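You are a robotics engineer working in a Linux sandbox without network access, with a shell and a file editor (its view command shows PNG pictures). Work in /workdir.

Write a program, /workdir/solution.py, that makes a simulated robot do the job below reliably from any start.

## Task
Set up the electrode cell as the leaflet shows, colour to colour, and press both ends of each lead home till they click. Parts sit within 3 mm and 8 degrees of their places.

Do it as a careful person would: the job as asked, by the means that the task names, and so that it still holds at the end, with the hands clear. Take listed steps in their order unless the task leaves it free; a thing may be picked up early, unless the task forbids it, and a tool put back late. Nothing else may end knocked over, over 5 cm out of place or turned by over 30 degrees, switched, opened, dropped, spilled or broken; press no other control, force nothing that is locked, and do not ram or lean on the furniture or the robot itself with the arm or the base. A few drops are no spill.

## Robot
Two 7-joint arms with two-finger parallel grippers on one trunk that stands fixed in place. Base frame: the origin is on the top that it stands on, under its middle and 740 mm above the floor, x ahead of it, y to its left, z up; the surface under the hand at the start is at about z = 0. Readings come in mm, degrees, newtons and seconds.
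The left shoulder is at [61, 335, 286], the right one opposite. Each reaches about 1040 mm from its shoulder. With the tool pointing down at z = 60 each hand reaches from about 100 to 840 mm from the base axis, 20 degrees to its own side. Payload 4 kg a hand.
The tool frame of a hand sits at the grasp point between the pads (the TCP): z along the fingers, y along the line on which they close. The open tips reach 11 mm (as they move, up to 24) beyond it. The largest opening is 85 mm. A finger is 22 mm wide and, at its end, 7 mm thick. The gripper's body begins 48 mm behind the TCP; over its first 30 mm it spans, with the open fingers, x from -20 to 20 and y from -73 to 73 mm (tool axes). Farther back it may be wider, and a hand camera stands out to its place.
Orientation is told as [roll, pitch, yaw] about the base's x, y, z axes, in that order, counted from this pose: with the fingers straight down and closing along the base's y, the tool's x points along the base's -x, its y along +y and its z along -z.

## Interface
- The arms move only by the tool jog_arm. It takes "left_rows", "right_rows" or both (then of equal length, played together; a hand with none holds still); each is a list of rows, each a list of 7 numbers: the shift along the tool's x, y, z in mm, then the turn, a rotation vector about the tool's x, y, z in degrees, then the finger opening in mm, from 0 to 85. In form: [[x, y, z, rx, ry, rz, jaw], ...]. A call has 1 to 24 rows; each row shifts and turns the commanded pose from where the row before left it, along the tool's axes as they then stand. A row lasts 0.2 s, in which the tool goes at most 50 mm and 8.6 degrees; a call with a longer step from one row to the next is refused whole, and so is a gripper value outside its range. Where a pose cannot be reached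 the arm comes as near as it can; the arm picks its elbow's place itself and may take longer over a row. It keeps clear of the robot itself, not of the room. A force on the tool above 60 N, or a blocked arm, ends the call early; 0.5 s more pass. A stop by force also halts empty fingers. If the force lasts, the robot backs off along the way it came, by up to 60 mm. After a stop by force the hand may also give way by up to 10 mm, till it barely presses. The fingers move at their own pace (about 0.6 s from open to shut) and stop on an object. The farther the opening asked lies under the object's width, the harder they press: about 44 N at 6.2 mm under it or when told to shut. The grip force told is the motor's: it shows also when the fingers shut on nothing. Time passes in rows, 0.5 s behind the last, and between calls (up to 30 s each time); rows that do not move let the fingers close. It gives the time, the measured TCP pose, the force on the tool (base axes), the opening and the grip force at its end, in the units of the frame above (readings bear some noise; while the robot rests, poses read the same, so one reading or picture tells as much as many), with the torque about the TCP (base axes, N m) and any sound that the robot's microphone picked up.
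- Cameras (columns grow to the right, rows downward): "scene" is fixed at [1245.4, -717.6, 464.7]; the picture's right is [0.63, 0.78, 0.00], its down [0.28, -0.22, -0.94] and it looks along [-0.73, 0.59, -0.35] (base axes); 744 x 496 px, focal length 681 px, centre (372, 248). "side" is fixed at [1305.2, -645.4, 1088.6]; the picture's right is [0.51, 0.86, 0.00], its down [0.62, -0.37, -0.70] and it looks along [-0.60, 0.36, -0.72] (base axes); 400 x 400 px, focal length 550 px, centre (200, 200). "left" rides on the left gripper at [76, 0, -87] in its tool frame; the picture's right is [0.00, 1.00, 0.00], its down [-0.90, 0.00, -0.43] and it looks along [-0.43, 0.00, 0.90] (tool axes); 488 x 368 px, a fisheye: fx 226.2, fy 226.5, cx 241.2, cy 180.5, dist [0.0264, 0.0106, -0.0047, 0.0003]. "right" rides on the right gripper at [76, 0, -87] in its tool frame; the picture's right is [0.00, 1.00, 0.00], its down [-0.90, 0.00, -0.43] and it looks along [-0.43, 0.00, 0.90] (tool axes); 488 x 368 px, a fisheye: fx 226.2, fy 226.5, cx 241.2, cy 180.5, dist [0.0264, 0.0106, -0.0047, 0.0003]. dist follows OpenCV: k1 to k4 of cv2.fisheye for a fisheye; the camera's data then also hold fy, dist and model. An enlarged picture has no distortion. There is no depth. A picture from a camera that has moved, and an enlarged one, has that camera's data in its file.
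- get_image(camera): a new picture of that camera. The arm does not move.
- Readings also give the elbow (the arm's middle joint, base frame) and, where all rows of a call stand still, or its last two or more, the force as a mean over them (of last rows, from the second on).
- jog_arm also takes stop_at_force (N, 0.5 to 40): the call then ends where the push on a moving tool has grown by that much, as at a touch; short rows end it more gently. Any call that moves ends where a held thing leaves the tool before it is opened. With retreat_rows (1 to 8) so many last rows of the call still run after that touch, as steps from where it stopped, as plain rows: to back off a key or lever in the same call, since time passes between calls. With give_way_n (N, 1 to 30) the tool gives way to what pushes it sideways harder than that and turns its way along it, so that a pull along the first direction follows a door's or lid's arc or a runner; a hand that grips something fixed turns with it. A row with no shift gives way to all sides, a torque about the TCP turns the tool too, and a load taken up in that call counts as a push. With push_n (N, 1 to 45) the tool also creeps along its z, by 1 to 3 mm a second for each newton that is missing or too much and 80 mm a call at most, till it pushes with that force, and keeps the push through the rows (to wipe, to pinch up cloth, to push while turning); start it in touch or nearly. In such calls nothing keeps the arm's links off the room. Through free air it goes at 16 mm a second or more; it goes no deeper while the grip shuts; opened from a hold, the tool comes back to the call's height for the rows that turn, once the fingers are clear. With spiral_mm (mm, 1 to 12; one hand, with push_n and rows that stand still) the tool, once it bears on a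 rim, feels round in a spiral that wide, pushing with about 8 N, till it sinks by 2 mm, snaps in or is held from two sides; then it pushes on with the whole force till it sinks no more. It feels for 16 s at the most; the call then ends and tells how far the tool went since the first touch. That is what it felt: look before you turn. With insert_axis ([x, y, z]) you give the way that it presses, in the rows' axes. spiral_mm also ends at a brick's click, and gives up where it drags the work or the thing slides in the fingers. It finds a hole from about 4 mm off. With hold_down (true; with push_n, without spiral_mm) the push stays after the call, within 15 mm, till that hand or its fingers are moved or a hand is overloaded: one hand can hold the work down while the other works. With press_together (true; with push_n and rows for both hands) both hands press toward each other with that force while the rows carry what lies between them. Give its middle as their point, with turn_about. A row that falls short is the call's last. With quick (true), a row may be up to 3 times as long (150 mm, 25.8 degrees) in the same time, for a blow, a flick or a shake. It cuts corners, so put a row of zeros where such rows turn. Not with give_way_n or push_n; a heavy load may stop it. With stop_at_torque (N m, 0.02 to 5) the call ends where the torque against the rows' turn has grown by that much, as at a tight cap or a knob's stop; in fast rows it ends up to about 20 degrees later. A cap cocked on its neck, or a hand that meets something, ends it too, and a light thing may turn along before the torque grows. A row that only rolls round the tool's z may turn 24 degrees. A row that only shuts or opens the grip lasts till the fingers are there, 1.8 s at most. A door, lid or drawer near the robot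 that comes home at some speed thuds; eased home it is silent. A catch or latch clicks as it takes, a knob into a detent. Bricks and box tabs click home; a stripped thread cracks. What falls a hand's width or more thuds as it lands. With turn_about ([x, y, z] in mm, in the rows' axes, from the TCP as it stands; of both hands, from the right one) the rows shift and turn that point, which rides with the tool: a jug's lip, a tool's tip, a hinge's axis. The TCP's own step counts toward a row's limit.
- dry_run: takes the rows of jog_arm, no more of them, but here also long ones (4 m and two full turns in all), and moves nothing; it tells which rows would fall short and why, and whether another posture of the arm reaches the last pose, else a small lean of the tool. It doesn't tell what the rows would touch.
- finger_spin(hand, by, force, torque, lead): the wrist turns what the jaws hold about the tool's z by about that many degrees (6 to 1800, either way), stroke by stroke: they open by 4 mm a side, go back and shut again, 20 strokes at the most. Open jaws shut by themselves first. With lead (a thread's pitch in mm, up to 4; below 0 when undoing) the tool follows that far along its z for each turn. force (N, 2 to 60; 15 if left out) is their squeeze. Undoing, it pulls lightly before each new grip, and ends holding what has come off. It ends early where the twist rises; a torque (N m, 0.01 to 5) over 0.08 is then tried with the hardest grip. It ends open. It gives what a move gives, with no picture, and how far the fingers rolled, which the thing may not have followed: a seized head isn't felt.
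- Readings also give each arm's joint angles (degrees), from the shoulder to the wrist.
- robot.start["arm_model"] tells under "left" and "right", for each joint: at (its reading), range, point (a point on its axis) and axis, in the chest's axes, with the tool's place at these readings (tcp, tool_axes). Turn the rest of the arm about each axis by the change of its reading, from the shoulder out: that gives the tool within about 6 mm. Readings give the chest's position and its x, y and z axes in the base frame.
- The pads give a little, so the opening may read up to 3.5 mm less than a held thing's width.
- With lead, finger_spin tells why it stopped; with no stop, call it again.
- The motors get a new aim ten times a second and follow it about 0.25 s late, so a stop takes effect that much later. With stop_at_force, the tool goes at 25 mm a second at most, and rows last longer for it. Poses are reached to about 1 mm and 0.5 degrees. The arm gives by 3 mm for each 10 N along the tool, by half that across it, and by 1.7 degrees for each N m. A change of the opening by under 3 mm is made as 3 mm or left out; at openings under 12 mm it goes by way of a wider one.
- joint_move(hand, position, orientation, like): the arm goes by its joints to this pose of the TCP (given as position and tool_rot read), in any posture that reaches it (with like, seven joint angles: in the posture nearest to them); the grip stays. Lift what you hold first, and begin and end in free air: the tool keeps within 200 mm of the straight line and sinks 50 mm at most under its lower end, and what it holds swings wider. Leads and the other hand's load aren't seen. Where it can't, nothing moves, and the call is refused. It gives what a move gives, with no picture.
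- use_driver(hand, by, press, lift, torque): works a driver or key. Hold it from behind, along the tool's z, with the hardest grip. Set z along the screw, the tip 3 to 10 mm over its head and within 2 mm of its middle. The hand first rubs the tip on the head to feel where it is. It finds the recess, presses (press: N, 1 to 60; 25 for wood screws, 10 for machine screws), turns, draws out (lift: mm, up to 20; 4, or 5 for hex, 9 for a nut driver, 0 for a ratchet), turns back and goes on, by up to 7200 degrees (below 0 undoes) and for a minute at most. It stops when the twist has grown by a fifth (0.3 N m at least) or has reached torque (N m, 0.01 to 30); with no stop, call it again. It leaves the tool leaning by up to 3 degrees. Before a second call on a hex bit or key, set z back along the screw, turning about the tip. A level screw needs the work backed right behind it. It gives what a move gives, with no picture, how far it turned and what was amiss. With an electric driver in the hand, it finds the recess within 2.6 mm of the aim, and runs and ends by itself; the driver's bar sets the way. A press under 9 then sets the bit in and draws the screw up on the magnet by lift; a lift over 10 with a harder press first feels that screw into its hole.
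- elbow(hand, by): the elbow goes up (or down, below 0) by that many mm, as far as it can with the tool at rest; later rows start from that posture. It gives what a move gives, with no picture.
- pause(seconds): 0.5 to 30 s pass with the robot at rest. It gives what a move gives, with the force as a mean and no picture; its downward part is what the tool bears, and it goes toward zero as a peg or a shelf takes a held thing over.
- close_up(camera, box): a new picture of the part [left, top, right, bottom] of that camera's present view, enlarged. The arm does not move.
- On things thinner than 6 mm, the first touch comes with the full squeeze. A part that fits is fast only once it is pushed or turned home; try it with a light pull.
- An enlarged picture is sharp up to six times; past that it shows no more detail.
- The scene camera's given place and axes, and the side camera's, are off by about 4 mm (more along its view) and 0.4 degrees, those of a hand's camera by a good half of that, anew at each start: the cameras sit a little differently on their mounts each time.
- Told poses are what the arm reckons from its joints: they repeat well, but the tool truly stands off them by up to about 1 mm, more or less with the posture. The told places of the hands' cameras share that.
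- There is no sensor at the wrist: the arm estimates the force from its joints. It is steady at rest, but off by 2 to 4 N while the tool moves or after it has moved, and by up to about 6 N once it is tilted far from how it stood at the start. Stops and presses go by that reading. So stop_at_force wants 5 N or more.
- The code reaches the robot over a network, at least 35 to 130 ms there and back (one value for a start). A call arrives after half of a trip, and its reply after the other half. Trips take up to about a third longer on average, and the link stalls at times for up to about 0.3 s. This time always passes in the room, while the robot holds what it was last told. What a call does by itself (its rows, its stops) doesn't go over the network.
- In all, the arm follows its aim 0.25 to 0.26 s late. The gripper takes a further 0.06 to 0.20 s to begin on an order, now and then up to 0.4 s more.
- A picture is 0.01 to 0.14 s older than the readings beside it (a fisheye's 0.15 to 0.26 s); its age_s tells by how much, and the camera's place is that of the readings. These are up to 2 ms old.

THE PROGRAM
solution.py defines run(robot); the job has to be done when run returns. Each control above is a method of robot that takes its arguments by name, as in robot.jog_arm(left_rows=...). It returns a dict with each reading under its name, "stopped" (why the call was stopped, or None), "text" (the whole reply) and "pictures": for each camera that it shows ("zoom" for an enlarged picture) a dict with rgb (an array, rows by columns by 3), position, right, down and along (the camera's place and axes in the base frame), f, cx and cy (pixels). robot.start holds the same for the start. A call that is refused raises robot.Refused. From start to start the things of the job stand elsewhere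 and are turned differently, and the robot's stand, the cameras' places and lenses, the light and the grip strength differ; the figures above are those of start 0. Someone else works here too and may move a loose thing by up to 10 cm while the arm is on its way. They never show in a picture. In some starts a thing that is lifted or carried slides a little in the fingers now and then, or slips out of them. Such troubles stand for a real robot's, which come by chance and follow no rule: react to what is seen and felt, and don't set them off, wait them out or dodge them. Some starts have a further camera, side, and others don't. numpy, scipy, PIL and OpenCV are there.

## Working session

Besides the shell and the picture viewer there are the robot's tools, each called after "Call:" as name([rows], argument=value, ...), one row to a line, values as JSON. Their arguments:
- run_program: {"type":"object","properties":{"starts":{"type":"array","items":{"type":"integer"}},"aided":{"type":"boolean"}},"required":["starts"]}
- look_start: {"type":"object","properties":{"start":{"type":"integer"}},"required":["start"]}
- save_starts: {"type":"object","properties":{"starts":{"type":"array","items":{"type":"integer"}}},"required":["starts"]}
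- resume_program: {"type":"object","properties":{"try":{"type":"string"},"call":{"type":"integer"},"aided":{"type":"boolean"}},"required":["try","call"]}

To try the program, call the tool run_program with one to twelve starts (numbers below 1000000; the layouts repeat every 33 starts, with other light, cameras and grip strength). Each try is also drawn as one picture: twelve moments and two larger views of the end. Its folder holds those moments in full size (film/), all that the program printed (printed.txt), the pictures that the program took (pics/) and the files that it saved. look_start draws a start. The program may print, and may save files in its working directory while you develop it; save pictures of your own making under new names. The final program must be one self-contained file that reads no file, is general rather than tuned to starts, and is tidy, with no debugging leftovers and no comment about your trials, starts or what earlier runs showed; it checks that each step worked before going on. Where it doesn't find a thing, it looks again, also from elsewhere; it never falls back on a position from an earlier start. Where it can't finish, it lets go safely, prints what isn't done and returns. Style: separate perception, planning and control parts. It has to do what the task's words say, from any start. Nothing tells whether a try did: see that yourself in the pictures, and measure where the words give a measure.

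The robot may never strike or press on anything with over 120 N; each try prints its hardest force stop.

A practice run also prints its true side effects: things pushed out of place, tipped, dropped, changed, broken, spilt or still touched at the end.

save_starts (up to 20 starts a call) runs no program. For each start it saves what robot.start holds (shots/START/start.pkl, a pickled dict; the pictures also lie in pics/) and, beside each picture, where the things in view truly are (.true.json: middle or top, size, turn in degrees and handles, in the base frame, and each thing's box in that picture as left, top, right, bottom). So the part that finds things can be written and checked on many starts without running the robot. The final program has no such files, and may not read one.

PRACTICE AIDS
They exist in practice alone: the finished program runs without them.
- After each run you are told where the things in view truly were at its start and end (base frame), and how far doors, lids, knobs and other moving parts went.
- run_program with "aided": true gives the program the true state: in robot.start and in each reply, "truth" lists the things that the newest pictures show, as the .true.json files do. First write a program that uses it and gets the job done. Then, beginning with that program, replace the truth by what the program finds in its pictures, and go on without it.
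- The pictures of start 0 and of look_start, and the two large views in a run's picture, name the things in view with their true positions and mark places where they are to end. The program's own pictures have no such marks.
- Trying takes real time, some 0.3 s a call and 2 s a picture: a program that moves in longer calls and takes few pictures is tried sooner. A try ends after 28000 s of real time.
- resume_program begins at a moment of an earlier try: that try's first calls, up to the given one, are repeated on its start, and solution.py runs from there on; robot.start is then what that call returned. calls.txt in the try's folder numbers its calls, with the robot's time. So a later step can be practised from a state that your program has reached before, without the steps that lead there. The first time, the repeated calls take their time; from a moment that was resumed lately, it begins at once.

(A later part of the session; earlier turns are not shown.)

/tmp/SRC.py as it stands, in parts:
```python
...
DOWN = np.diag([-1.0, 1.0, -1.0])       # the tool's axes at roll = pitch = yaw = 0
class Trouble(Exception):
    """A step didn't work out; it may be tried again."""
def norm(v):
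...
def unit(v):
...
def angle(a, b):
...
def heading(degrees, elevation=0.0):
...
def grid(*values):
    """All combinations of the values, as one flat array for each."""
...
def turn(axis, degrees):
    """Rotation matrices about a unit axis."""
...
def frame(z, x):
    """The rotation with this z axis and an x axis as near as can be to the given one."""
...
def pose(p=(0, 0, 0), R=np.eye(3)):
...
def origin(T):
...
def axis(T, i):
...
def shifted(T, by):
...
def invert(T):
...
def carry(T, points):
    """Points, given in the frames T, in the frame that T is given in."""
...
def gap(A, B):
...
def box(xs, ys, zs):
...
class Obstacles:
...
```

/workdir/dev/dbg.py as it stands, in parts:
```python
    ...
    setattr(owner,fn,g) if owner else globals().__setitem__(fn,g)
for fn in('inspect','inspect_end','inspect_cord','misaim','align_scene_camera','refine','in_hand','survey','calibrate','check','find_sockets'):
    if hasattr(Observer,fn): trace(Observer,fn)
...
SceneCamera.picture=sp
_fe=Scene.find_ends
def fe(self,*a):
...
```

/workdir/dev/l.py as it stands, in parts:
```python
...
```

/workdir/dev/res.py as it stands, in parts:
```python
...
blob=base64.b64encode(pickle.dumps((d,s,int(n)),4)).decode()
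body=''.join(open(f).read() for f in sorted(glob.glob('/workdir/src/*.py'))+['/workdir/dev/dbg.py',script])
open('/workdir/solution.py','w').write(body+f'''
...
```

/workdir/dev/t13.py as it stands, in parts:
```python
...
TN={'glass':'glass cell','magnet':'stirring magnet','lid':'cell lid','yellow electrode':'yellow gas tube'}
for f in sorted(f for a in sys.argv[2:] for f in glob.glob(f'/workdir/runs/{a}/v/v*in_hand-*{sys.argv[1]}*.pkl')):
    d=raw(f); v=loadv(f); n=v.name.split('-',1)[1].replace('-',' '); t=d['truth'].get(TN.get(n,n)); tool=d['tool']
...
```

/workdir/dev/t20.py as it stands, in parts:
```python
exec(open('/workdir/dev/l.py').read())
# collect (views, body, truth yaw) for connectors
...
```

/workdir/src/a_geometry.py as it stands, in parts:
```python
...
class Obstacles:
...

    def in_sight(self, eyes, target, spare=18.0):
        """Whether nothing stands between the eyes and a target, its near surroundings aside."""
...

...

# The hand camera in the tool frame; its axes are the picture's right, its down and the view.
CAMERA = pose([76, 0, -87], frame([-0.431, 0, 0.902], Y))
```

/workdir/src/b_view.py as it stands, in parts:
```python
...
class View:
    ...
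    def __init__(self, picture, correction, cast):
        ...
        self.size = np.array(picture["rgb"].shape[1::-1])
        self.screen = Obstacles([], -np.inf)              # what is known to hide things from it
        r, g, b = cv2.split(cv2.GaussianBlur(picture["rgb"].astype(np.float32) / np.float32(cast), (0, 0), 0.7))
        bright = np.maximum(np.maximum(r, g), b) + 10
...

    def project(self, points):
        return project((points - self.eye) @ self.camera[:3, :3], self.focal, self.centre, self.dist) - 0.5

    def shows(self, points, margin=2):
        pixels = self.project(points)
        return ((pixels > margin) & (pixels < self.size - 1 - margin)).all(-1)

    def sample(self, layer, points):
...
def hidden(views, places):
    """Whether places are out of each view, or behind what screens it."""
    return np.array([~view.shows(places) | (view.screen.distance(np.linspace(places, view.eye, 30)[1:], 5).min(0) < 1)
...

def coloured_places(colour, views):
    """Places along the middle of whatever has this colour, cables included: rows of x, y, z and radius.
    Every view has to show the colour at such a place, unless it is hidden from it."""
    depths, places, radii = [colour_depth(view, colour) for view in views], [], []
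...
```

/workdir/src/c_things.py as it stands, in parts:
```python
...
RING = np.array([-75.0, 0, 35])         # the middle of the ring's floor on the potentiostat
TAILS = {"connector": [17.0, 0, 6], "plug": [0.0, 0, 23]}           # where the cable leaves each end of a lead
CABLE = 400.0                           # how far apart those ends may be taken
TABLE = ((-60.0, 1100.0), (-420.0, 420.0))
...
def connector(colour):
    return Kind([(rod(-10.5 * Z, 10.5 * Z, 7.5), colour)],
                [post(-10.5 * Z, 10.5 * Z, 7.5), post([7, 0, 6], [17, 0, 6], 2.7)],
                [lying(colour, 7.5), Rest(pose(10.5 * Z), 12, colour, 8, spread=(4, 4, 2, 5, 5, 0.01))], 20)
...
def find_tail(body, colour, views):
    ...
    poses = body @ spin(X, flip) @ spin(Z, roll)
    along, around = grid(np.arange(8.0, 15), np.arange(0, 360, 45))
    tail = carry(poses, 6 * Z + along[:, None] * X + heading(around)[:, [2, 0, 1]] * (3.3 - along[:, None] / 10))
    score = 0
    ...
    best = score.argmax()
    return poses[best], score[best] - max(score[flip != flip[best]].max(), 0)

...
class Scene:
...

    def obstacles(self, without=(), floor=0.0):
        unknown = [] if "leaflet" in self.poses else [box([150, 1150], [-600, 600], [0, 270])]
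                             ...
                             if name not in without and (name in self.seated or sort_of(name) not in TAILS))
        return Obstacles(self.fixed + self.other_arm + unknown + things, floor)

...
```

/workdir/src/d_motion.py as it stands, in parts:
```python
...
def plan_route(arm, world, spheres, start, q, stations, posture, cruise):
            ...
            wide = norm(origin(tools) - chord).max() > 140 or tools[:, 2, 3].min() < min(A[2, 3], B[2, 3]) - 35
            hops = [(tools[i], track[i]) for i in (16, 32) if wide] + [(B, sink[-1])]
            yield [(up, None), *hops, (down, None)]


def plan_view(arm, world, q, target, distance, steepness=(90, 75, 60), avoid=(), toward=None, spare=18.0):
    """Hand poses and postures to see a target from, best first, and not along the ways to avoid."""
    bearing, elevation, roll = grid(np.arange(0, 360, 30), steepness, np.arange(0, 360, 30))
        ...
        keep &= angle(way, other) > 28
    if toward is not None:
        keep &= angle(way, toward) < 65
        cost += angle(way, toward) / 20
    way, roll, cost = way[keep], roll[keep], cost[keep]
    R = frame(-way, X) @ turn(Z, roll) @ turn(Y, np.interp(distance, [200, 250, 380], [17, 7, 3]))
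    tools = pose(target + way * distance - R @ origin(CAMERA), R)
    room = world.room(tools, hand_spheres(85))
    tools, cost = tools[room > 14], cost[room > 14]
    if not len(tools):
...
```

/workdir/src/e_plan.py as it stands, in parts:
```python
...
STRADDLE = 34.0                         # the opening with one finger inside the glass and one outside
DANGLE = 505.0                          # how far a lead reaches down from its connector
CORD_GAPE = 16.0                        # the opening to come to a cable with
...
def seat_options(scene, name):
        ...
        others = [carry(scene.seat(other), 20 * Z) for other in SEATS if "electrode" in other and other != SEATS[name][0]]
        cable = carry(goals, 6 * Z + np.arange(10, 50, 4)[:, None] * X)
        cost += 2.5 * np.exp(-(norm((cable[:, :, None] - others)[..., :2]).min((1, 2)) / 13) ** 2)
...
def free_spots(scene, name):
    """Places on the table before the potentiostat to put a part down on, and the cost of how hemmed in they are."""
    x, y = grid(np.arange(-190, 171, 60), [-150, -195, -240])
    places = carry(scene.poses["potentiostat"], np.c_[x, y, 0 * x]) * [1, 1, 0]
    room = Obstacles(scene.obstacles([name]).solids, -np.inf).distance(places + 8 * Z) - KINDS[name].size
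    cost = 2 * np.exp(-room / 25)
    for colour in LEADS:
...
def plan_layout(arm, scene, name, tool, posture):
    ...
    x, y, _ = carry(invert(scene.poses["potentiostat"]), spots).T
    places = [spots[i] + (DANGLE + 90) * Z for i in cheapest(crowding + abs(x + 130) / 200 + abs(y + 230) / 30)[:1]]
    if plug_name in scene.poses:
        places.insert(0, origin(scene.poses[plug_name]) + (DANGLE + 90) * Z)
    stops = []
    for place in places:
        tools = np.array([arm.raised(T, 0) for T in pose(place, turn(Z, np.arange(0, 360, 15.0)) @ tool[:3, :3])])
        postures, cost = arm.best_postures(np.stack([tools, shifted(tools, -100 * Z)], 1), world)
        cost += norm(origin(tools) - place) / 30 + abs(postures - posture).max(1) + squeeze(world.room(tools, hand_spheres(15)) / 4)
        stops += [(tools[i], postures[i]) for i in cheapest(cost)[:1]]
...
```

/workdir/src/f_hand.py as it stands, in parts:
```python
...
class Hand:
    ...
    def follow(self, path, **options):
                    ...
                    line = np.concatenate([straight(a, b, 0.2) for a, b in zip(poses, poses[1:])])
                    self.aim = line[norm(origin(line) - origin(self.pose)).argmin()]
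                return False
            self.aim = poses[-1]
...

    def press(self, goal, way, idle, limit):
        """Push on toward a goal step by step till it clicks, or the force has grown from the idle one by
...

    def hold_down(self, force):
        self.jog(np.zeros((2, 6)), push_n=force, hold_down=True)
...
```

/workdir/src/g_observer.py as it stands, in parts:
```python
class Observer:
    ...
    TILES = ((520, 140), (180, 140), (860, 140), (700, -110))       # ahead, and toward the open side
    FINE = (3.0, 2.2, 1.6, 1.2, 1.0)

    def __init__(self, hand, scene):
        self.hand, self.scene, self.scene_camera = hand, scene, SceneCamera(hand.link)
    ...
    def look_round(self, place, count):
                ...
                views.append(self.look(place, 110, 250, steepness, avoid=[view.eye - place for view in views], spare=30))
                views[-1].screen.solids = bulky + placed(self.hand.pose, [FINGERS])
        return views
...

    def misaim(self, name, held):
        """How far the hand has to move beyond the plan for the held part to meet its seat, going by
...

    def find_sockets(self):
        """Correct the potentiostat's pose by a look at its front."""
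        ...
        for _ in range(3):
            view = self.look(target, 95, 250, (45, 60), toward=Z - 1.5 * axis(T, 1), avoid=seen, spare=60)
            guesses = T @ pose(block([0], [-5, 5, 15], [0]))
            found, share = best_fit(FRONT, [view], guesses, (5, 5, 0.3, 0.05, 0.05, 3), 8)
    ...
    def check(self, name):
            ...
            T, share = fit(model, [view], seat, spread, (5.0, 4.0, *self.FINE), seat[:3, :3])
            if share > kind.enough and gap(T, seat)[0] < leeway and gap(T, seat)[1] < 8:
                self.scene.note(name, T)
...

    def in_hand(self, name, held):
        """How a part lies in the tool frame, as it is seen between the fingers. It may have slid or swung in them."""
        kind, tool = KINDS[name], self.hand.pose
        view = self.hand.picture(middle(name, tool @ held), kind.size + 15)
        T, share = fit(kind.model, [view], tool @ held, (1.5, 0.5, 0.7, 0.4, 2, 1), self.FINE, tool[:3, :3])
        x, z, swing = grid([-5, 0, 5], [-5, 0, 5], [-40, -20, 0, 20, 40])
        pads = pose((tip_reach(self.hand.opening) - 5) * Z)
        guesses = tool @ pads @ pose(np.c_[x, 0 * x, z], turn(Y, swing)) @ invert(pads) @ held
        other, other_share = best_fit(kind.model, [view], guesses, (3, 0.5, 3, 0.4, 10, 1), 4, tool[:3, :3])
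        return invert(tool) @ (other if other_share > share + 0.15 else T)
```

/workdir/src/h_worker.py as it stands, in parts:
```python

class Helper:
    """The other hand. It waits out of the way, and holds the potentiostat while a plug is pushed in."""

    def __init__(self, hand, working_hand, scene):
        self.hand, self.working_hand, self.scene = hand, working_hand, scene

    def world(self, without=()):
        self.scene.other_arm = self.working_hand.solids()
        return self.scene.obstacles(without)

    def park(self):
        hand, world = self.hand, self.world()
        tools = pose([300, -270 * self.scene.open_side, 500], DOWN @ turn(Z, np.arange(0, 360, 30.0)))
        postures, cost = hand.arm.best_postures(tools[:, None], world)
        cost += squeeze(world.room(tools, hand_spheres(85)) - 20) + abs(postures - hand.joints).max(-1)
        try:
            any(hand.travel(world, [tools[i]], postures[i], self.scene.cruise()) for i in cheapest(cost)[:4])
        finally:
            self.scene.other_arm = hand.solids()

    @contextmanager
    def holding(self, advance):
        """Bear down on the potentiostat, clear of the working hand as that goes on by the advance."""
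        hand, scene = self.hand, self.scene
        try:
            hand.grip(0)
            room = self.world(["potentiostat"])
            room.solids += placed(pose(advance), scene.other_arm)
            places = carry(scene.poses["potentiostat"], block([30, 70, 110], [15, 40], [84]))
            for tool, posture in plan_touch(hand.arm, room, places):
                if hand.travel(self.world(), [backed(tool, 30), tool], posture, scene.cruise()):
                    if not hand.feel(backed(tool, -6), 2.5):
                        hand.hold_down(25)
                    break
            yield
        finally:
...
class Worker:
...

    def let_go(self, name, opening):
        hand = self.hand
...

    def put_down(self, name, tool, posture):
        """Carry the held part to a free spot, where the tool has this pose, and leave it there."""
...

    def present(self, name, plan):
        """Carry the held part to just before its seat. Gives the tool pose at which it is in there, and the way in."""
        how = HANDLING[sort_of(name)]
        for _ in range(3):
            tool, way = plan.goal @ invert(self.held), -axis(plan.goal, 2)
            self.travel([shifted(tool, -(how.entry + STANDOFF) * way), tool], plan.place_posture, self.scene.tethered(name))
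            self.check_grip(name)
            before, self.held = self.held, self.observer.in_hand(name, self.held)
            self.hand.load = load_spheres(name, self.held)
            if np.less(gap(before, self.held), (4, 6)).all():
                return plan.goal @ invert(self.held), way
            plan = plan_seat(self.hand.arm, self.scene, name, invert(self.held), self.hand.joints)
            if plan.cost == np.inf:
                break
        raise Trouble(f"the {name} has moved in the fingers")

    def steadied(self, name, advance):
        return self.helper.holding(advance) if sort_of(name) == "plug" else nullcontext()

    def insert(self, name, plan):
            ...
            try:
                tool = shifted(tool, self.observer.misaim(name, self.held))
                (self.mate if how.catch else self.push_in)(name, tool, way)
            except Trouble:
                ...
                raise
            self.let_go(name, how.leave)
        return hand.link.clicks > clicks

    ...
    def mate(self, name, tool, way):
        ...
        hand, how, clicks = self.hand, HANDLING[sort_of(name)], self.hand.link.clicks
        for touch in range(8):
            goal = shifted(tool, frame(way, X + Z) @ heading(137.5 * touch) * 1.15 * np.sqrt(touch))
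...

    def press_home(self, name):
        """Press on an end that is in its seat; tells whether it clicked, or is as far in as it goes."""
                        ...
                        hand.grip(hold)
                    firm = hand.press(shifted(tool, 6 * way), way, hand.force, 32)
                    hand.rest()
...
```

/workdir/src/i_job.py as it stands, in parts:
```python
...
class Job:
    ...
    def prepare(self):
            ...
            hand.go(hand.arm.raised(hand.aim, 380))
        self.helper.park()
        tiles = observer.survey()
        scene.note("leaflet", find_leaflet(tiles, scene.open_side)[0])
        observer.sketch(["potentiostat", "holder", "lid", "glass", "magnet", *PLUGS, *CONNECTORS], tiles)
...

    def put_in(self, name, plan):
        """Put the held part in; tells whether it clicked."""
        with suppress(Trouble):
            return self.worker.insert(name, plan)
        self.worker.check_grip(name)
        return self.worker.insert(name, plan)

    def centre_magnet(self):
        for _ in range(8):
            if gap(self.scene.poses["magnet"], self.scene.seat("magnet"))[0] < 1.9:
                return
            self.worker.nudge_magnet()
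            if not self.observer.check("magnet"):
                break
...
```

```bash
cd /workdir; cat dev/ed.py; cat > /tmp/p.py <<'E'
exec(open('/workdir/dev/ed.py').read())
# geometry
sub('a','''    def in_sight(self, eyes, target, spare=18.0):''','''    def hides(self, points, eye):
        """Whether something stands between points and an eye."""
        rays = points[..., None, :] + np.linspace(0.08, 1, 36)[:, None] ** 2 * (eye - points)[..., None, :]
        return self.distance(rays, 5).min(-1) < 0.3

    def in_sight(self, eyes, target, spare=18.0):''')
sub('a','''# The hand camera in the tool frame''','''def finger_solids(opening):
    face, tip = opening / 2 + 0.5, tip_reach(opening)
    return [box([-x, x], sorted([side * face, side * (face + y)]), [tip - back, tip - front])
            for side in (-1, 1) for x, y, back, front in ((11, 7, 38, 0), (8, 14, 38, 7), (16, 36, 80, 38))]


# The hand camera in the tool frame''')
# view
sub('b','''        self.screen = Obstacles([], -np.inf)              # what is known to hide things from it
''','''        self.screen = []                                  # solids that are known to hide things from it
''')
sub('b','''    def project(self, points):
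        return project((points''','''    def move(self, by):
        self.camera, self.eye = shifted(self.camera, by), self.eye + by

    def project(self, points):
        return project((points''')
sub('b','''        return ((pixels > margin) & (pixels < self.size - 1 - margin)).all(-1)
''','''        inside = ((pixels > margin) & (pixels < self.size - 1 - margin)).all(-1)
        return inside & ~Obstacles(self.screen, -np.inf).hides(points, self.eye) if self.screen else inside
''')
between('b','    """Whether places are out of each view, or behind what screens it."""','\n\ndef coloured_places','''    return ~np.array([view.shows(places) for view in views])
''')
# things
sub('c','[17.0, 0, 6]','[17.0, 0, 4.7]')
sub('c','CABLE = 400.0 ','CABLE = 340.0 ')
sub('c','post([7, 0, 6], [17, 0, 6], 2.7)','post([7, 0, 4.7], [17, 0, 4.7], 2.4)')
sub('c','''np.arange(8.0, 15), np.arange(0, 360, 45))
    tail = carry(poses, 6 * Z + along[:, None] * X + heading(around)[:, [2, 0, 1]] * (3.3 - along[:, None] / 10))''','''np.arange(-9.0, 2), np.arange(0, 360, 45))
    tail = carry(poses, TAILS["connector"] + along[:, None] * X + 1.2 * heading(around)[:, [2, 0, 1]])''')
sub('c','score[best] - max(score[flip != flip[best]].max(), 0)','score[best] - 1.3 * max(score[flip != flip[best]].max(), 0)')
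# motion
sub('d','''            hops = [(tools[i], track[i]) for i in (16, 32) if wide] + [(B, sink[-1])]
''','''            stops = [i + abs(track[i:i + 13, 5]).clip(0, 0.3).argmax() for i in (12, 28) if wide]       # not with a straight wrist
            hops = [(tools[i], track[i]) for i in stops] + [(B, sink[-1])]
''')
sub('d','''avoid=(), toward=None, spare=18.0):
    """Hand poses and postures to see a target from, best first, and not along the ways to avoid."""''','''avoid=(), dislike=None, spare=18.0):
    """Hand poses and postures to see a target from, best first, and not along the ways to avoid.
    What is to dislike about other ways is told by a function."""''')
sub('d','''    if toward is not None:
        keep &= angle(way, toward) < 65
        cost += angle(way, toward) / 20
    way, roll, cost = way[keep], roll[keep], cost[keep]
''','''    way, roll, cost = way[keep], roll[keep], cost[keep]
    if dislike and len(way):
        ways, which = np.unique(way, axis=0, return_inverse=True)
        cost += dislike(ways)[which.ravel()]
''')
# plan
sub('e','DANGLE = 505.0 ','DANGLE = 400.0 ')
sub('e','cable = carry(goals, 6 * Z + np.arange(10, 50, 4)[:, None] * X)','cable = carry(goals, TAILS[sort] + np.arange(-7, 33, 4)[:, None] * X)')
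sub('e','''[-150, -195, -240])
    places = carry(scene.poses["potentiostat"], np.c_[x, y, 0 * x]) * [1, 1, 0]
    room = Obstacles(scene.obstacles([name]).solids, -np.inf).distance(places + 8 * Z) - KINDS[name].size
''','''[-140, -180, -215])
    places, world = carry(scene.poses["potentiostat"], np.c_[x, y, 0 * x]) * [1, 1, 0], scene.tethered(name, 0, [name])
    places = places[norm(places - world.leash[0]) < world.leash[1]]
    room = Obstacles(world.solids, -np.inf).distance(places + 8 * Z) - KINDS[name].size
''')
sub('e','''    places = [spots[i] + (DANGLE + 90) * Z for i in cheapest(crowding + abs(x + 130) / 200 + abs(y + 230) / 30)[:1]]
    if plug_name in scene.poses:
        places.insert(0, origin(scene.poses[plug_name]) + (DANGLE + 90) * Z)
    stops = []
    for place in places:
        tools = np.array([arm.raised(T, 0) for T in pose(place, turn(Z, np.arange(0, 360, 15.0)) @ tool[:3, :3])])
        postures, cost = arm.best_postures(np.stack([tools, shifted(tools, -100 * Z)], 1), world)
''','''    places = list(spots[cheapest(crowding + abs(x + 130) / 200 + abs(y + 215) / 30)[:1]])
    if plug_name in scene.poses:
        places.insert(0, origin(scene.poses[plug_name]))
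    stops = []
    for place in (place + (DANGLE + 180) * Z for place in places):
        tools = np.array([arm.raised(T, 0) for T in pose(place, turn(Z, np.arange(0, 360, 15.0)) @ tool[:3, :3])])
        postures, cost = arm.best_postures(np.stack([tools, shifted(tools, -190 * Z)], 1), world)
''')
# hand
sub('f','''                    self.aim = line[norm(origin(line) - origin(self.pose)).argmin()]
''','''                    nearest, way = line[norm(origin(line - self.pose)).argmin()], unit(origin(poses[-1] - poses[0]))
                    self.aim = shifted(nearest, way * (origin(self.pose - nearest) @ way))
''')
between('f','    def press(self, goal, way, idle, limit):','    def hold_down','''    def press(self, goal, way, idle, limit, step=2.0):
        """Push on step by step till it clicks, or the force has grown from the idle one by the limit,
        or the tool is at the goal. Tells whether the limit was reached."""
        clicks = self.link.clicks
        for _ in range(40):
            push = (idle - self.force) @ way
            if self.link.clicks > clicks or push > limit or origin(self.pose - goal) @ way > 0:
                break
            sideways = self.force - idle + way * push
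            self.go(shifted(self.aim, step * way + unit(sideways) * np.clip(norm(sideways) / 8 - 0.4, 0, 0.8)))
        return push > limit

''')
# observer
sub('g','views[-1].screen.solids = bulky','views[-1].screen = bulky')
between('g','    def misaim(self, name, held):','    def find_sockets','')
sub('g','''            view = self.look(target, 95, 250, (45, 60), toward=Z - 1.5 * axis(T, 1), avoid=seen, spare=60)
''','''            view = self.look(target, 95, 250, (45, 60), avoid=seen, spare=60,
                             dislike=lambda ways: (angle(ways, Z - 1.5 * axis(T, 1)) / 25) ** 2)
''')
sub('g','if share > kind.enough and gap(T, seat)[0] < leeway','if share > 0.75 * kind.enough and gap(T, seat)[0] < leeway')
s=open('/workdir/src/g_observer.py').read(); s=s[:s.index('    def in_hand(')]+'''    def in_hand(self, name, held):
        """How a part lies in the tool frame, as it is seen between the fingers."""
        kind, tool = KINDS[name], self.hand.pose
        view = self.hand.picture(middle(name, tool @ held), kind.size + 15)
        if sort_of(name) == "electrode":
            self.refine("lid", origin(self.scene.seat(name)) - 14 * Z, 45)
        return invert(tool) @ fit(kind.model, [view], tool @ held, self.IN_PADS, self.FINE, tool[:3, :3])[0]

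    def sight(self, name, held, helper):
        """How the end of a lead lies in the tool frame, going by where pictures from several sides show it against
        its seat. The cable may have swung it in the fingers."""
        scene, sort, host, tool = self.scene, sort_of(name), SEATS[name][0], self.hand.pose
        target, part, host_pose = carry(scene.seat(name), (HANDLING[sort].mouth + 14) * Z), tool @ held, scene.poses[host]
        model, host_model = KINDS[name].model, [RINGS[colour_of(name)]] if sort == "plug" else KINDS[host].model
        marks = carry(part, model[0][0]), carry(host_pose, host_model[0][0])
        screen, views = placed(tool, finger_solids(self.hand.opening)) + scene.solids(scene.seated - {host}), []

        def take(view):
            """Use a view if it shows both, moved so that it shows the seat where that is believed to be."""
            view.screen = screen + placed(part, KINDS[name].solids)
            found, share = fit(host_model, [view], host_pose, (3, 3, 3, 0.01, 0.01, 0.01), (7.0, 5.0, 4.0, *self.FINE), count=80)
            view.screen = screen
            if share > 0.4 and view.shows(marks[0]).mean() > 0.3:
                view.move(origin(host_pose - found))
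                views.append(view)

        def likeness(ways):
            """How nearly the least like view that there is runs along each of these ways."""
            return np.min([abs(ways @ unit(view.eye - target)) for view in views] or [np.zeros(len(ways))], 0)

        def crossed():
            return bool(views) and likeness(unit([view.eye - target for view in views])).min() < 0.8

        def dislike(ways):
            eyes = target + 270 * ways[:, None]
            return 6 * likeness(ways) ** 2 + 8 * sum(Obstacles(screen).hides(m + 0 * eyes, eyes).mean(1) for m in marks)

        own_view = self.hand.picture(target, 45)
        take(own_view)
        take(self.scene_camera.picture(target, 45))
        seen = []
        while sort == "connector" and not crossed() and len(seen) < 3:
            view = helper.look(target, avoid=seen, dislike=dislike)
            if view is None:
                break
            seen.append(view.eye - target)
            take(view)
        if not crossed() and own_view not in views:
            views.append(own_view)
        if not crossed():
            part = shifted(part, views[0].eye - origin(tool @ self.hand.correction @ CAMERA)) if own_view is views[0] else part
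            return invert(tool) @ fit(model, views, part, self.IN_PADS, self.FINE, tool[:3, :3])[0]
        T, share = fit(model, views, part, (2.5, 2, 2.5, 1, 6, 1), (4.0, *self.FINE), tool[:3, :3])
        x, z, swing = grid([-4, 4], [-4, 4], [-36, -18, 0, 18, 36])
        pads = tool @ pose((tip_reach(self.hand.opening) - 5) * Z)
        guesses = pads @ pose(np.c_[x, 0 * x, z], turn(Y, swing)) @ invert(pads) @ part
        other, other_share = best_fit(model, views, guesses, (3, 2, 3, 1, 10, 1), 4, tool[:3, :3])
        return invert(tool) @ (other if other_share > share + 0.12 else T)
'''
open('/workdir/src/g_observer.py','w').write(s)
sub('g','''    FINE = (3.0, 2.2, 1.6, 1.2, 1.0)
''','''    FINE = (3.0, 2.2, 1.6, 1.2, 1.0)
    IN_PADS = (1.5, 0.5, 0.7, 0.4, 2, 1)                            # how far a part may be from where it was gripped
''')
# worker
between('h','class Helper:','    @contextmanager\n    def holding','''class Helper:
    """The other hand. It waits out of the way, looks from the side at a connector that is being put on,
    and holds the potentiostat while a plug is pushed in."""

    def __init__(self, hand, working_hand, scene):
        self.hand, self.working_hand, self.scene = hand, working_hand, scene

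    def world(self, without=()):
        world = self.scene.obstacles(without, other_arm=False)
        world.solids += self.working_hand.solids()
        return world

    def travel(self, stations, posture):
        try:
            return self.hand.travel(self.world(), stations, posture, self.scene.cruise())
        finally:
            self.scene.other_arm = self.hand.solids()

    def park(self):
        hand, world = self.hand, self.world()
        tools = pose([300, -270 * self.scene.open_side, 500], DOWN @ turn(Z, np.arange(0, 360, 30.0)))
        postures, cost = hand.arm.best_postures(tools[:, None], world)
        cost += squeeze(world.room(tools, hand_spheres(85)) - 20) + abs(postures - hand.joints).max(-1)
        any(self.travel([tools[i]], postures[i]) for i in cheapest(cost)[:4])

    def look(self, target, **wishes):
        """A picture of a place at the working hand's fingertips, if there is a way to see it."""
        hand = self.hand
        for distance in (270, 350):
            for tool, posture in plan_view(hand.arm, self.world(), hand.joints, target, distance, (40, 55, 30), spare=70, **wishes):
                if self.travel([tool], posture):
                    return hand.picture(target, 45)
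        return None

''')
sub('h','''            room.solids += placed(pose(advance), scene.other_arm)
''','''            room.solids += placed(pose(advance), self.working_hand.solids())
''')
sub('h','if hand.travel(self.world(), [backed(tool, 30), tool], posture, scene.cruise()):','if self.travel([backed(tool, 30), tool], posture):')
sub('c','def obstacles(self, without=(), floor=0.0):','def obstacles(self, without=(), floor=0.0, other_arm=True):')
sub('c','return Obstacles(self.fixed + self.other_arm + unknown + things, floor)','return Obstacles(self.fixed + self.other_arm * other_arm + unknown + things, floor)')
between('h','    def let_go(self, name, opening):','    def put_down','''    def let_go(self, name, opening, then=None):
        """Open, perhaps close again above what has dropped, and back out. Then open so that nothing stays in the fingers."""
        hand = self.hand
        self.scene.poses[name] = hand.pose @ self.held
        hand.grip(opening)
        self.held = hand.load = None
        if then:
            hand.rest()
            hand.grip(then)
        hand.go(backed(hand.aim, 20), 7)
        hand.go(backed(hand.aim, 30))
        if sort_of(name) in TAILS:
            hand.grip(45)

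''')
between('h','    def present(self, name, plan):','    def steadied','''    def present(self, name, plan):
        """Carry the held part to just before its seat. Gives the tool pose at which it is in there, and the way in."""
        scene, how = self.scene, HANDLING[sort_of(name)]
        for _ in range(3):
            tool, way = plan.goal @ invert(self.held), -axis(plan.goal, 2)
            self.travel([shifted(tool, -(how.entry + STANDOFF) * way), tool], plan.place_posture, scene.tethered(name))
            self.check_grip(name)
            seat, before = scene.seat(name), self.held
            self.held = self.observer.sight(name, before, self.helper) if how.catch else self.observer.in_hand(name, before)
            self.hand.load = load_spheres(name, self.held)
            if np.less(gap(before, self.held), (6, 6)).all():
                return shifted(plan.goal, origin(scene.seat(name) - seat)) @ invert(self.held), way
            plan = plan_seat(self.hand.arm, scene, name, invert(self.held), self.hand.joints)
            if plan.cost == np.inf:
                break
        raise Trouble(f"the {name} has moved in the fingers")

''')
sub('h','''                tool = shifted(tool, self.observer.misaim(name, self.held))
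''','')
sub('h','self.let_go(name, how.leave)\n','self.let_go(name, how.leave, 12 if name == "magnet" else None)\n')
between('h','        for touch in range(8):','    def press_home','''        inside = 0.8 * how.entry + 0.3
        for touch in range(4 if sort_of(name) == "connector" else 8):
            goal = shifted(tool, frame(way, X + Z) @ heading(137.5 * touch) * 1.15 * np.sqrt(touch))
            hand.go(shifted(goal, -(how.entry + 13) * way), 5)
            hand.go(shifted(hand.line_up(goal, way, (how.entry + 8, how.entry + 3)), -(how.entry + 1.5) * way))
            idle = hand.force
            hand.press(shifted(goal, -(inside - 1) * way), way, idle, 6, 1.5)
            self.check_grip(name)
            if origin(goal - hand.pose) @ way < inside:
                hand.press(shifted(goal, 4 * way), way, idle, 30)
                hand.rest()
                if hand.link.clicks > clicks or -3 < origin(goal - hand.pose) @ way < how.catch + 1.5:
                    return hand.ease(way)
                break
            hand.go(shifted(hand.aim, -10 * way), 5)
        raise Trouble(f"the {name} doesn't go in")

''')
sub('h','hand.press(shifted(tool, 6 * way), way, hand.force, 32)','hand.press(shifted(tool, 11 * way), way, hand.force, 32)')
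between('i','    def put_in(self, name, plan):','    def centre_magnet','''    def put_in(self, name, plan):
        """Put the held part in, at the third go if need be; tells whether it clicked."""
        try:
            for _ in range(2):
                with suppress(Trouble):
                    return self.worker.insert(name, plan)
                self.worker.check_grip(name)
            return self.worker.insert(name, plan)
        finally:
            if name in CONNECTORS:
                self.helper.park()

''')
sub('i','''        self.helper.park()
        tiles''','''        self.helper.park()
        self.helper.hand.cast = self.hand.link.colour_cast(self.helper.hand.name)
        tiles''')
E
python /tmp/p.py; grep -n 'other_arm\|\.screen\|toward=' src/*.py
```

```text
def sub(f,a,b,n=1):
    f='/workdir/'+f; s=open(f).read(); assert s.count(a)>=1,(f,a); assert n==0 or s.count(a)==n,(f,a,s.count(a)); open(f,'w').write(s.replace(a,b))
def between(f,a,b,new):
    f='/workdir/'+f; s=open(f).read(); i=s.index(a); j=s.index(b,i+1) if b else len(s); open(f,'w').write(s[:i]+new+s[j:])
src/b_view.py:47:        self.screen = Obstacles([], -np.inf)              # what is known to hide things from it
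src/b_view.py:235:    return np.array([~view.shows(places) | (view.screen.distance(np.linspace(places, view.eye, 30)[1:], 5).min(0) < 1)
src/c_things.py:171:        self.other_arm = []
src/c_things.py:184:        return Obstacles(self.fixed + self.other_arm + unknown + things, floor)
src/d_motion.py:203:def plan_view(arm, world, q, target, distance, steepness=(90, 75, 60), avoid=(), toward=None, spare=18.0):
src/g_observer.py:112:                views[-1].screen.solids = bulky + placed(self.hand.pose, [FINGERS])
src/g_observer.py:210:            view = self.look(target, 95, 250, (45, 60), toward=Z - 1.5 * axis(T, 1), avoid=seen, spare=60)
src/h_worker.py:10:        self.scene.other_arm = self.working_hand.solids()
src/h_worker.py:21:            self.scene.other_arm = hand.solids()
src/h_worker.py:30:            room.solids += placed(pose(advance), scene.other_arm)Traceback (most recent call last):
  File "/tmp/p.py", line 3, in <module>
    sub('a','''    def in_sight(self, eyes, target, spare=18.0):''','''    def hides(self, points, eye):
    ~~~^^^^^^^^^^^^^^^^^^^^^^^^^^^^^^^^^^^^^^^^^^^^^^^^^^^^^^^^^^^^^^^^^^^^^^^^^^^^^^^^^^^^^^^^^^^^^^^^^
            """Whether something stands between points and an eye."""
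            ^^^^^^^^^^^^^^^^^^^^^^^^^^^^^^^^^^^^^^^^^^^^^^^^^^^^^^^^^
    ...<2 lines>...
    
    
        def in_sight(self, eyes, target, spare=18.0):''')
        ^^^^^^^^^^^^^^^^^^^^^^^^^^^^^^^^^^^^^^^^^^^^^^^^^
  File "<string>", line 2, in sub
FileNotFoundError: [Errno 2] No such file or directory: '/workdir/a'
```

```bash
cd /workdir; cat > dev/ed.py <<'E'
import glob
def _p(f): return glob.glob(f'/workdir/src/{f}_*.py')[0] if len(f)==1 else '/workdir/'+f
def sub(f,a,b,n=1):
    f=_p(f); s=open(f).read(); assert s.count(a)>=1,(f,a); assert n==0 or s.count(a)==n,(f,a,s.count(a)); open(f,'w').write(s.replace(a,b))
def between(f,a,b,new):
    f=_p(f); s=open(f).read(); i=s.index(a); j=s.index(b,i+1) if b else len(s); open(f,'w').write(s[:i]+new+s[j:])
E
cp -r src /tmp/src_031; python /tmp/p.py && python - <<'E'
exec(open('/workdir/dev/ed.py').read())
sub('dev/dbg.py',"'inspect_cord','misaim',","'inspect_cord','sight',")
sub('dev/dbg.py',"_fe=Scene.find_ends","""_si=Observer.sight
def si(self,name,held,helper):
    r=_si(self,name,held,helper); t=TRUTH.get(name); h=TRUTH.get(SEATS[name][0]); P=self.hand.pose@r
    s=f">   sight moved {origin(r-held)} {gap(r,held)[1]:.0f}deg"
    if t and h and name in CONNECTORS:
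        e=origin(P-self.scene.seat(name))[:2]-(np.array(t['centre'])-3.5*heading(t['yaw'])-h['centre'])[:2]; s+=f" err {e} true tilt {t['tilt']} believed {angle(axis(P,2),Z):.0f}"
    log(s); return r
Observer.sight=si
_fe=Scene.find_ends""")
E
cat > dev/t22.py <<'E'
exec(open('/workdir/dev/l.py').read())
# replay sight() with the recorded hand and scene pictures
for f in sorted(f for a in sys.argv[1:] for f in glob.glob(f'/workdir/runs/{a}/v/v*_misaim*.pkl')):
    n=int(os.path.basename(f)[1:5]); g=glob.glob(os.path.dirname(f)+f'/v{n+1:04d}_far*')
    if not g: continue
    d=raw(f); A,B=loadv(f),loadv(g[0]); name=A.name.split('-',1)[1].replace('-',' ')
    first=[x for x in sorted(glob.glob(os.path.dirname(f)+'/v*in_hand-'+name.replace(' ','-')+'*')) if n-12<int(os.path.basename(x)[1:5])<n]
    held=raw(first[0])['held']
    class H: pose=d['tool']; opening=d['opening']; correction=d['correction']; picture=staticmethod(lambda *a:A)
    class C: picture=staticmethod(lambda *a:B)
    class Hp: look=staticmethod(lambda *a,**k:None)
    O=Observer.__new__(Observer); O.hand,O.scene_camera=H,C; S=O.scene=Scene(-1); S.poses=dict(d['poses']); S.seated=set(d['seated'])
    e0=A.eye.copy(),B.eye.copy(); t0=time.time(); r=O.sight(name,held,Hp); P=d['tool']@r; t=d['truth'][name]; h=d['truth'][SEATS[name][0]]
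    err=lambda P:origin(P-S.seat(name))[:2]-(np.array(t['centre'])-3.5*heading(t['yaw'])-h['centre'])[:2] if name in CONNECTORS else origin(P-S.seat(name))[[0,2]]-(np.array(t['centre'])-[h['centre'][0]+SOCKETS[colour_of(name)]*np.cos(np.radians(h['yaw'])),0,48])[[0,2]]
    print(f.split('/')[3][-6:],n,name[:9],f'{time.time()-t0:.1f}s A{norm(A.eye-e0[0]):.1f} B{norm(B.eye-e0[1]):.1f} moved',origin(r-held).round(1),f'{gap(r,held)[1]:.0f} err',err(P).round(1),'prior',err(d['tool']@held).round(1),t['tilt'])
E
python dev/t22.py '029*' '031*'
```

```text
tart12 556 red conne 0.1s A0.5 B0.0 moved [-0.5 -0.3 -0.8] 0 err [-0.7  1.9] prior [-0.9  2.9] 3
tart12 721 green plu 0.4s A0.0 B1.3 moved [-0.7 -0.   0.8] 1 err [-0.1 -1.3] prior [-0.1 -0.5] 91
tart12 781 red plug 0.1s A1.3 B1.1 moved [ 0.6 -0.1 -0. ] 0 err [0.2 0.8] prior [0.1 0.8] 91
tart14 371 green con 0.3s A1.8 B1.3 moved [-1.5 -1.2 -1. ] 3 err [-0.  -0.3] prior [-1.1  0.9] 2
tart14 420 green con 0.3s A2.4 B2.2 moved [ 1.  -1.3 -4.1] 1 err [-0.2 -0.3] prior [-0.6  3.9] 1
tart14 594 red conne 0.0s A2.8 B0.0 moved [1.6 2.7 0.5] 0 err [-0.3 -2.6] prior [-3.1 -3.4] 177
tart14 670 red conne 0.0s A2.0 B0.0 moved [-0.6  2.4  0.1] 0 err [-1.6 -1.8] prior [-3.9 -1. ] 177
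start5 453 blue conn 0.3s A0.0 B0.9 moved [-0.7 -0.7 -1. ] 3 err [ 0.3 -0.5] prior [-0.3  0.1] 5
start5 506 red conne 0.0s A1.4 B0.0 moved [-2.5 -0.4  1.1] 0 err [-0.8  1.8] prior [-0.4  0.1] 4
start8 487 green con 0.0s A1.4 B0.0 moved [-0.7 -0.  -0.6] 0 err [0.2 1.2] prior [0.2 0.7] 1
start8 657 red conne 0.0s A3.8 B0.0 moved [1.  3.7 1.6] 0 err [ 1.2 -0.2] prior [3.3 3.3] 10
start8 839 blue conn 0.3s A2.2 B3.2 moved [ 2.1 -2.7 -1. ] 1 err [1.  0.6] prior [1.5 3.9] 2
```

```bash
cd /workdir; ls; ls dev src; wc -l src/*.py; cat dev/mk.sh
```

```text
dev
pics
runs
shots
solution.py
src
start0
dev:
base.py
dbg.py
e1.py
e10.py
e2.py
e3.py
e4.py
e5.py
e6.py
e7.py
e8.py
e9.py
ed.py
grid.py
hi.sh
kin.py
l.py
lib.py
lo.sh
mk.sh
ov.py
res.py
rt.py
s1.py
sheet.py
sum.py
t1.py
t10.py
t11.py
t12.py
t13.py
t14.py
t15.py
t16.py
t17.py
t18.py
t19.py
t2.py
t20.py
t21.py
t22.py
t3.py
t4.py
t5.py
t6.py
t7.py
t8.py
t9.py
tab.py
tr.py
x1.py
x2.py
x3.py
x4.py
x5.py

src:
a_geometry.py
b_view.py
c_things.py
d_motion.py
e_plan.py
f_hand.py
g_observer.py
h_worker.py
i_job.py
   197 src/a_geometry.py
   290 src/b_view.py
   287 src/c_things.py
   225 src/d_motion.py
   393 src/e_plan.py
   193 src/f_hand.py
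   283 src/g_observer.py
   299 src/h_worker.py
   149 src/i_job.py
  2316 total
#!/bin/bash
cd /workdir; cat "$@" > solution.py
```

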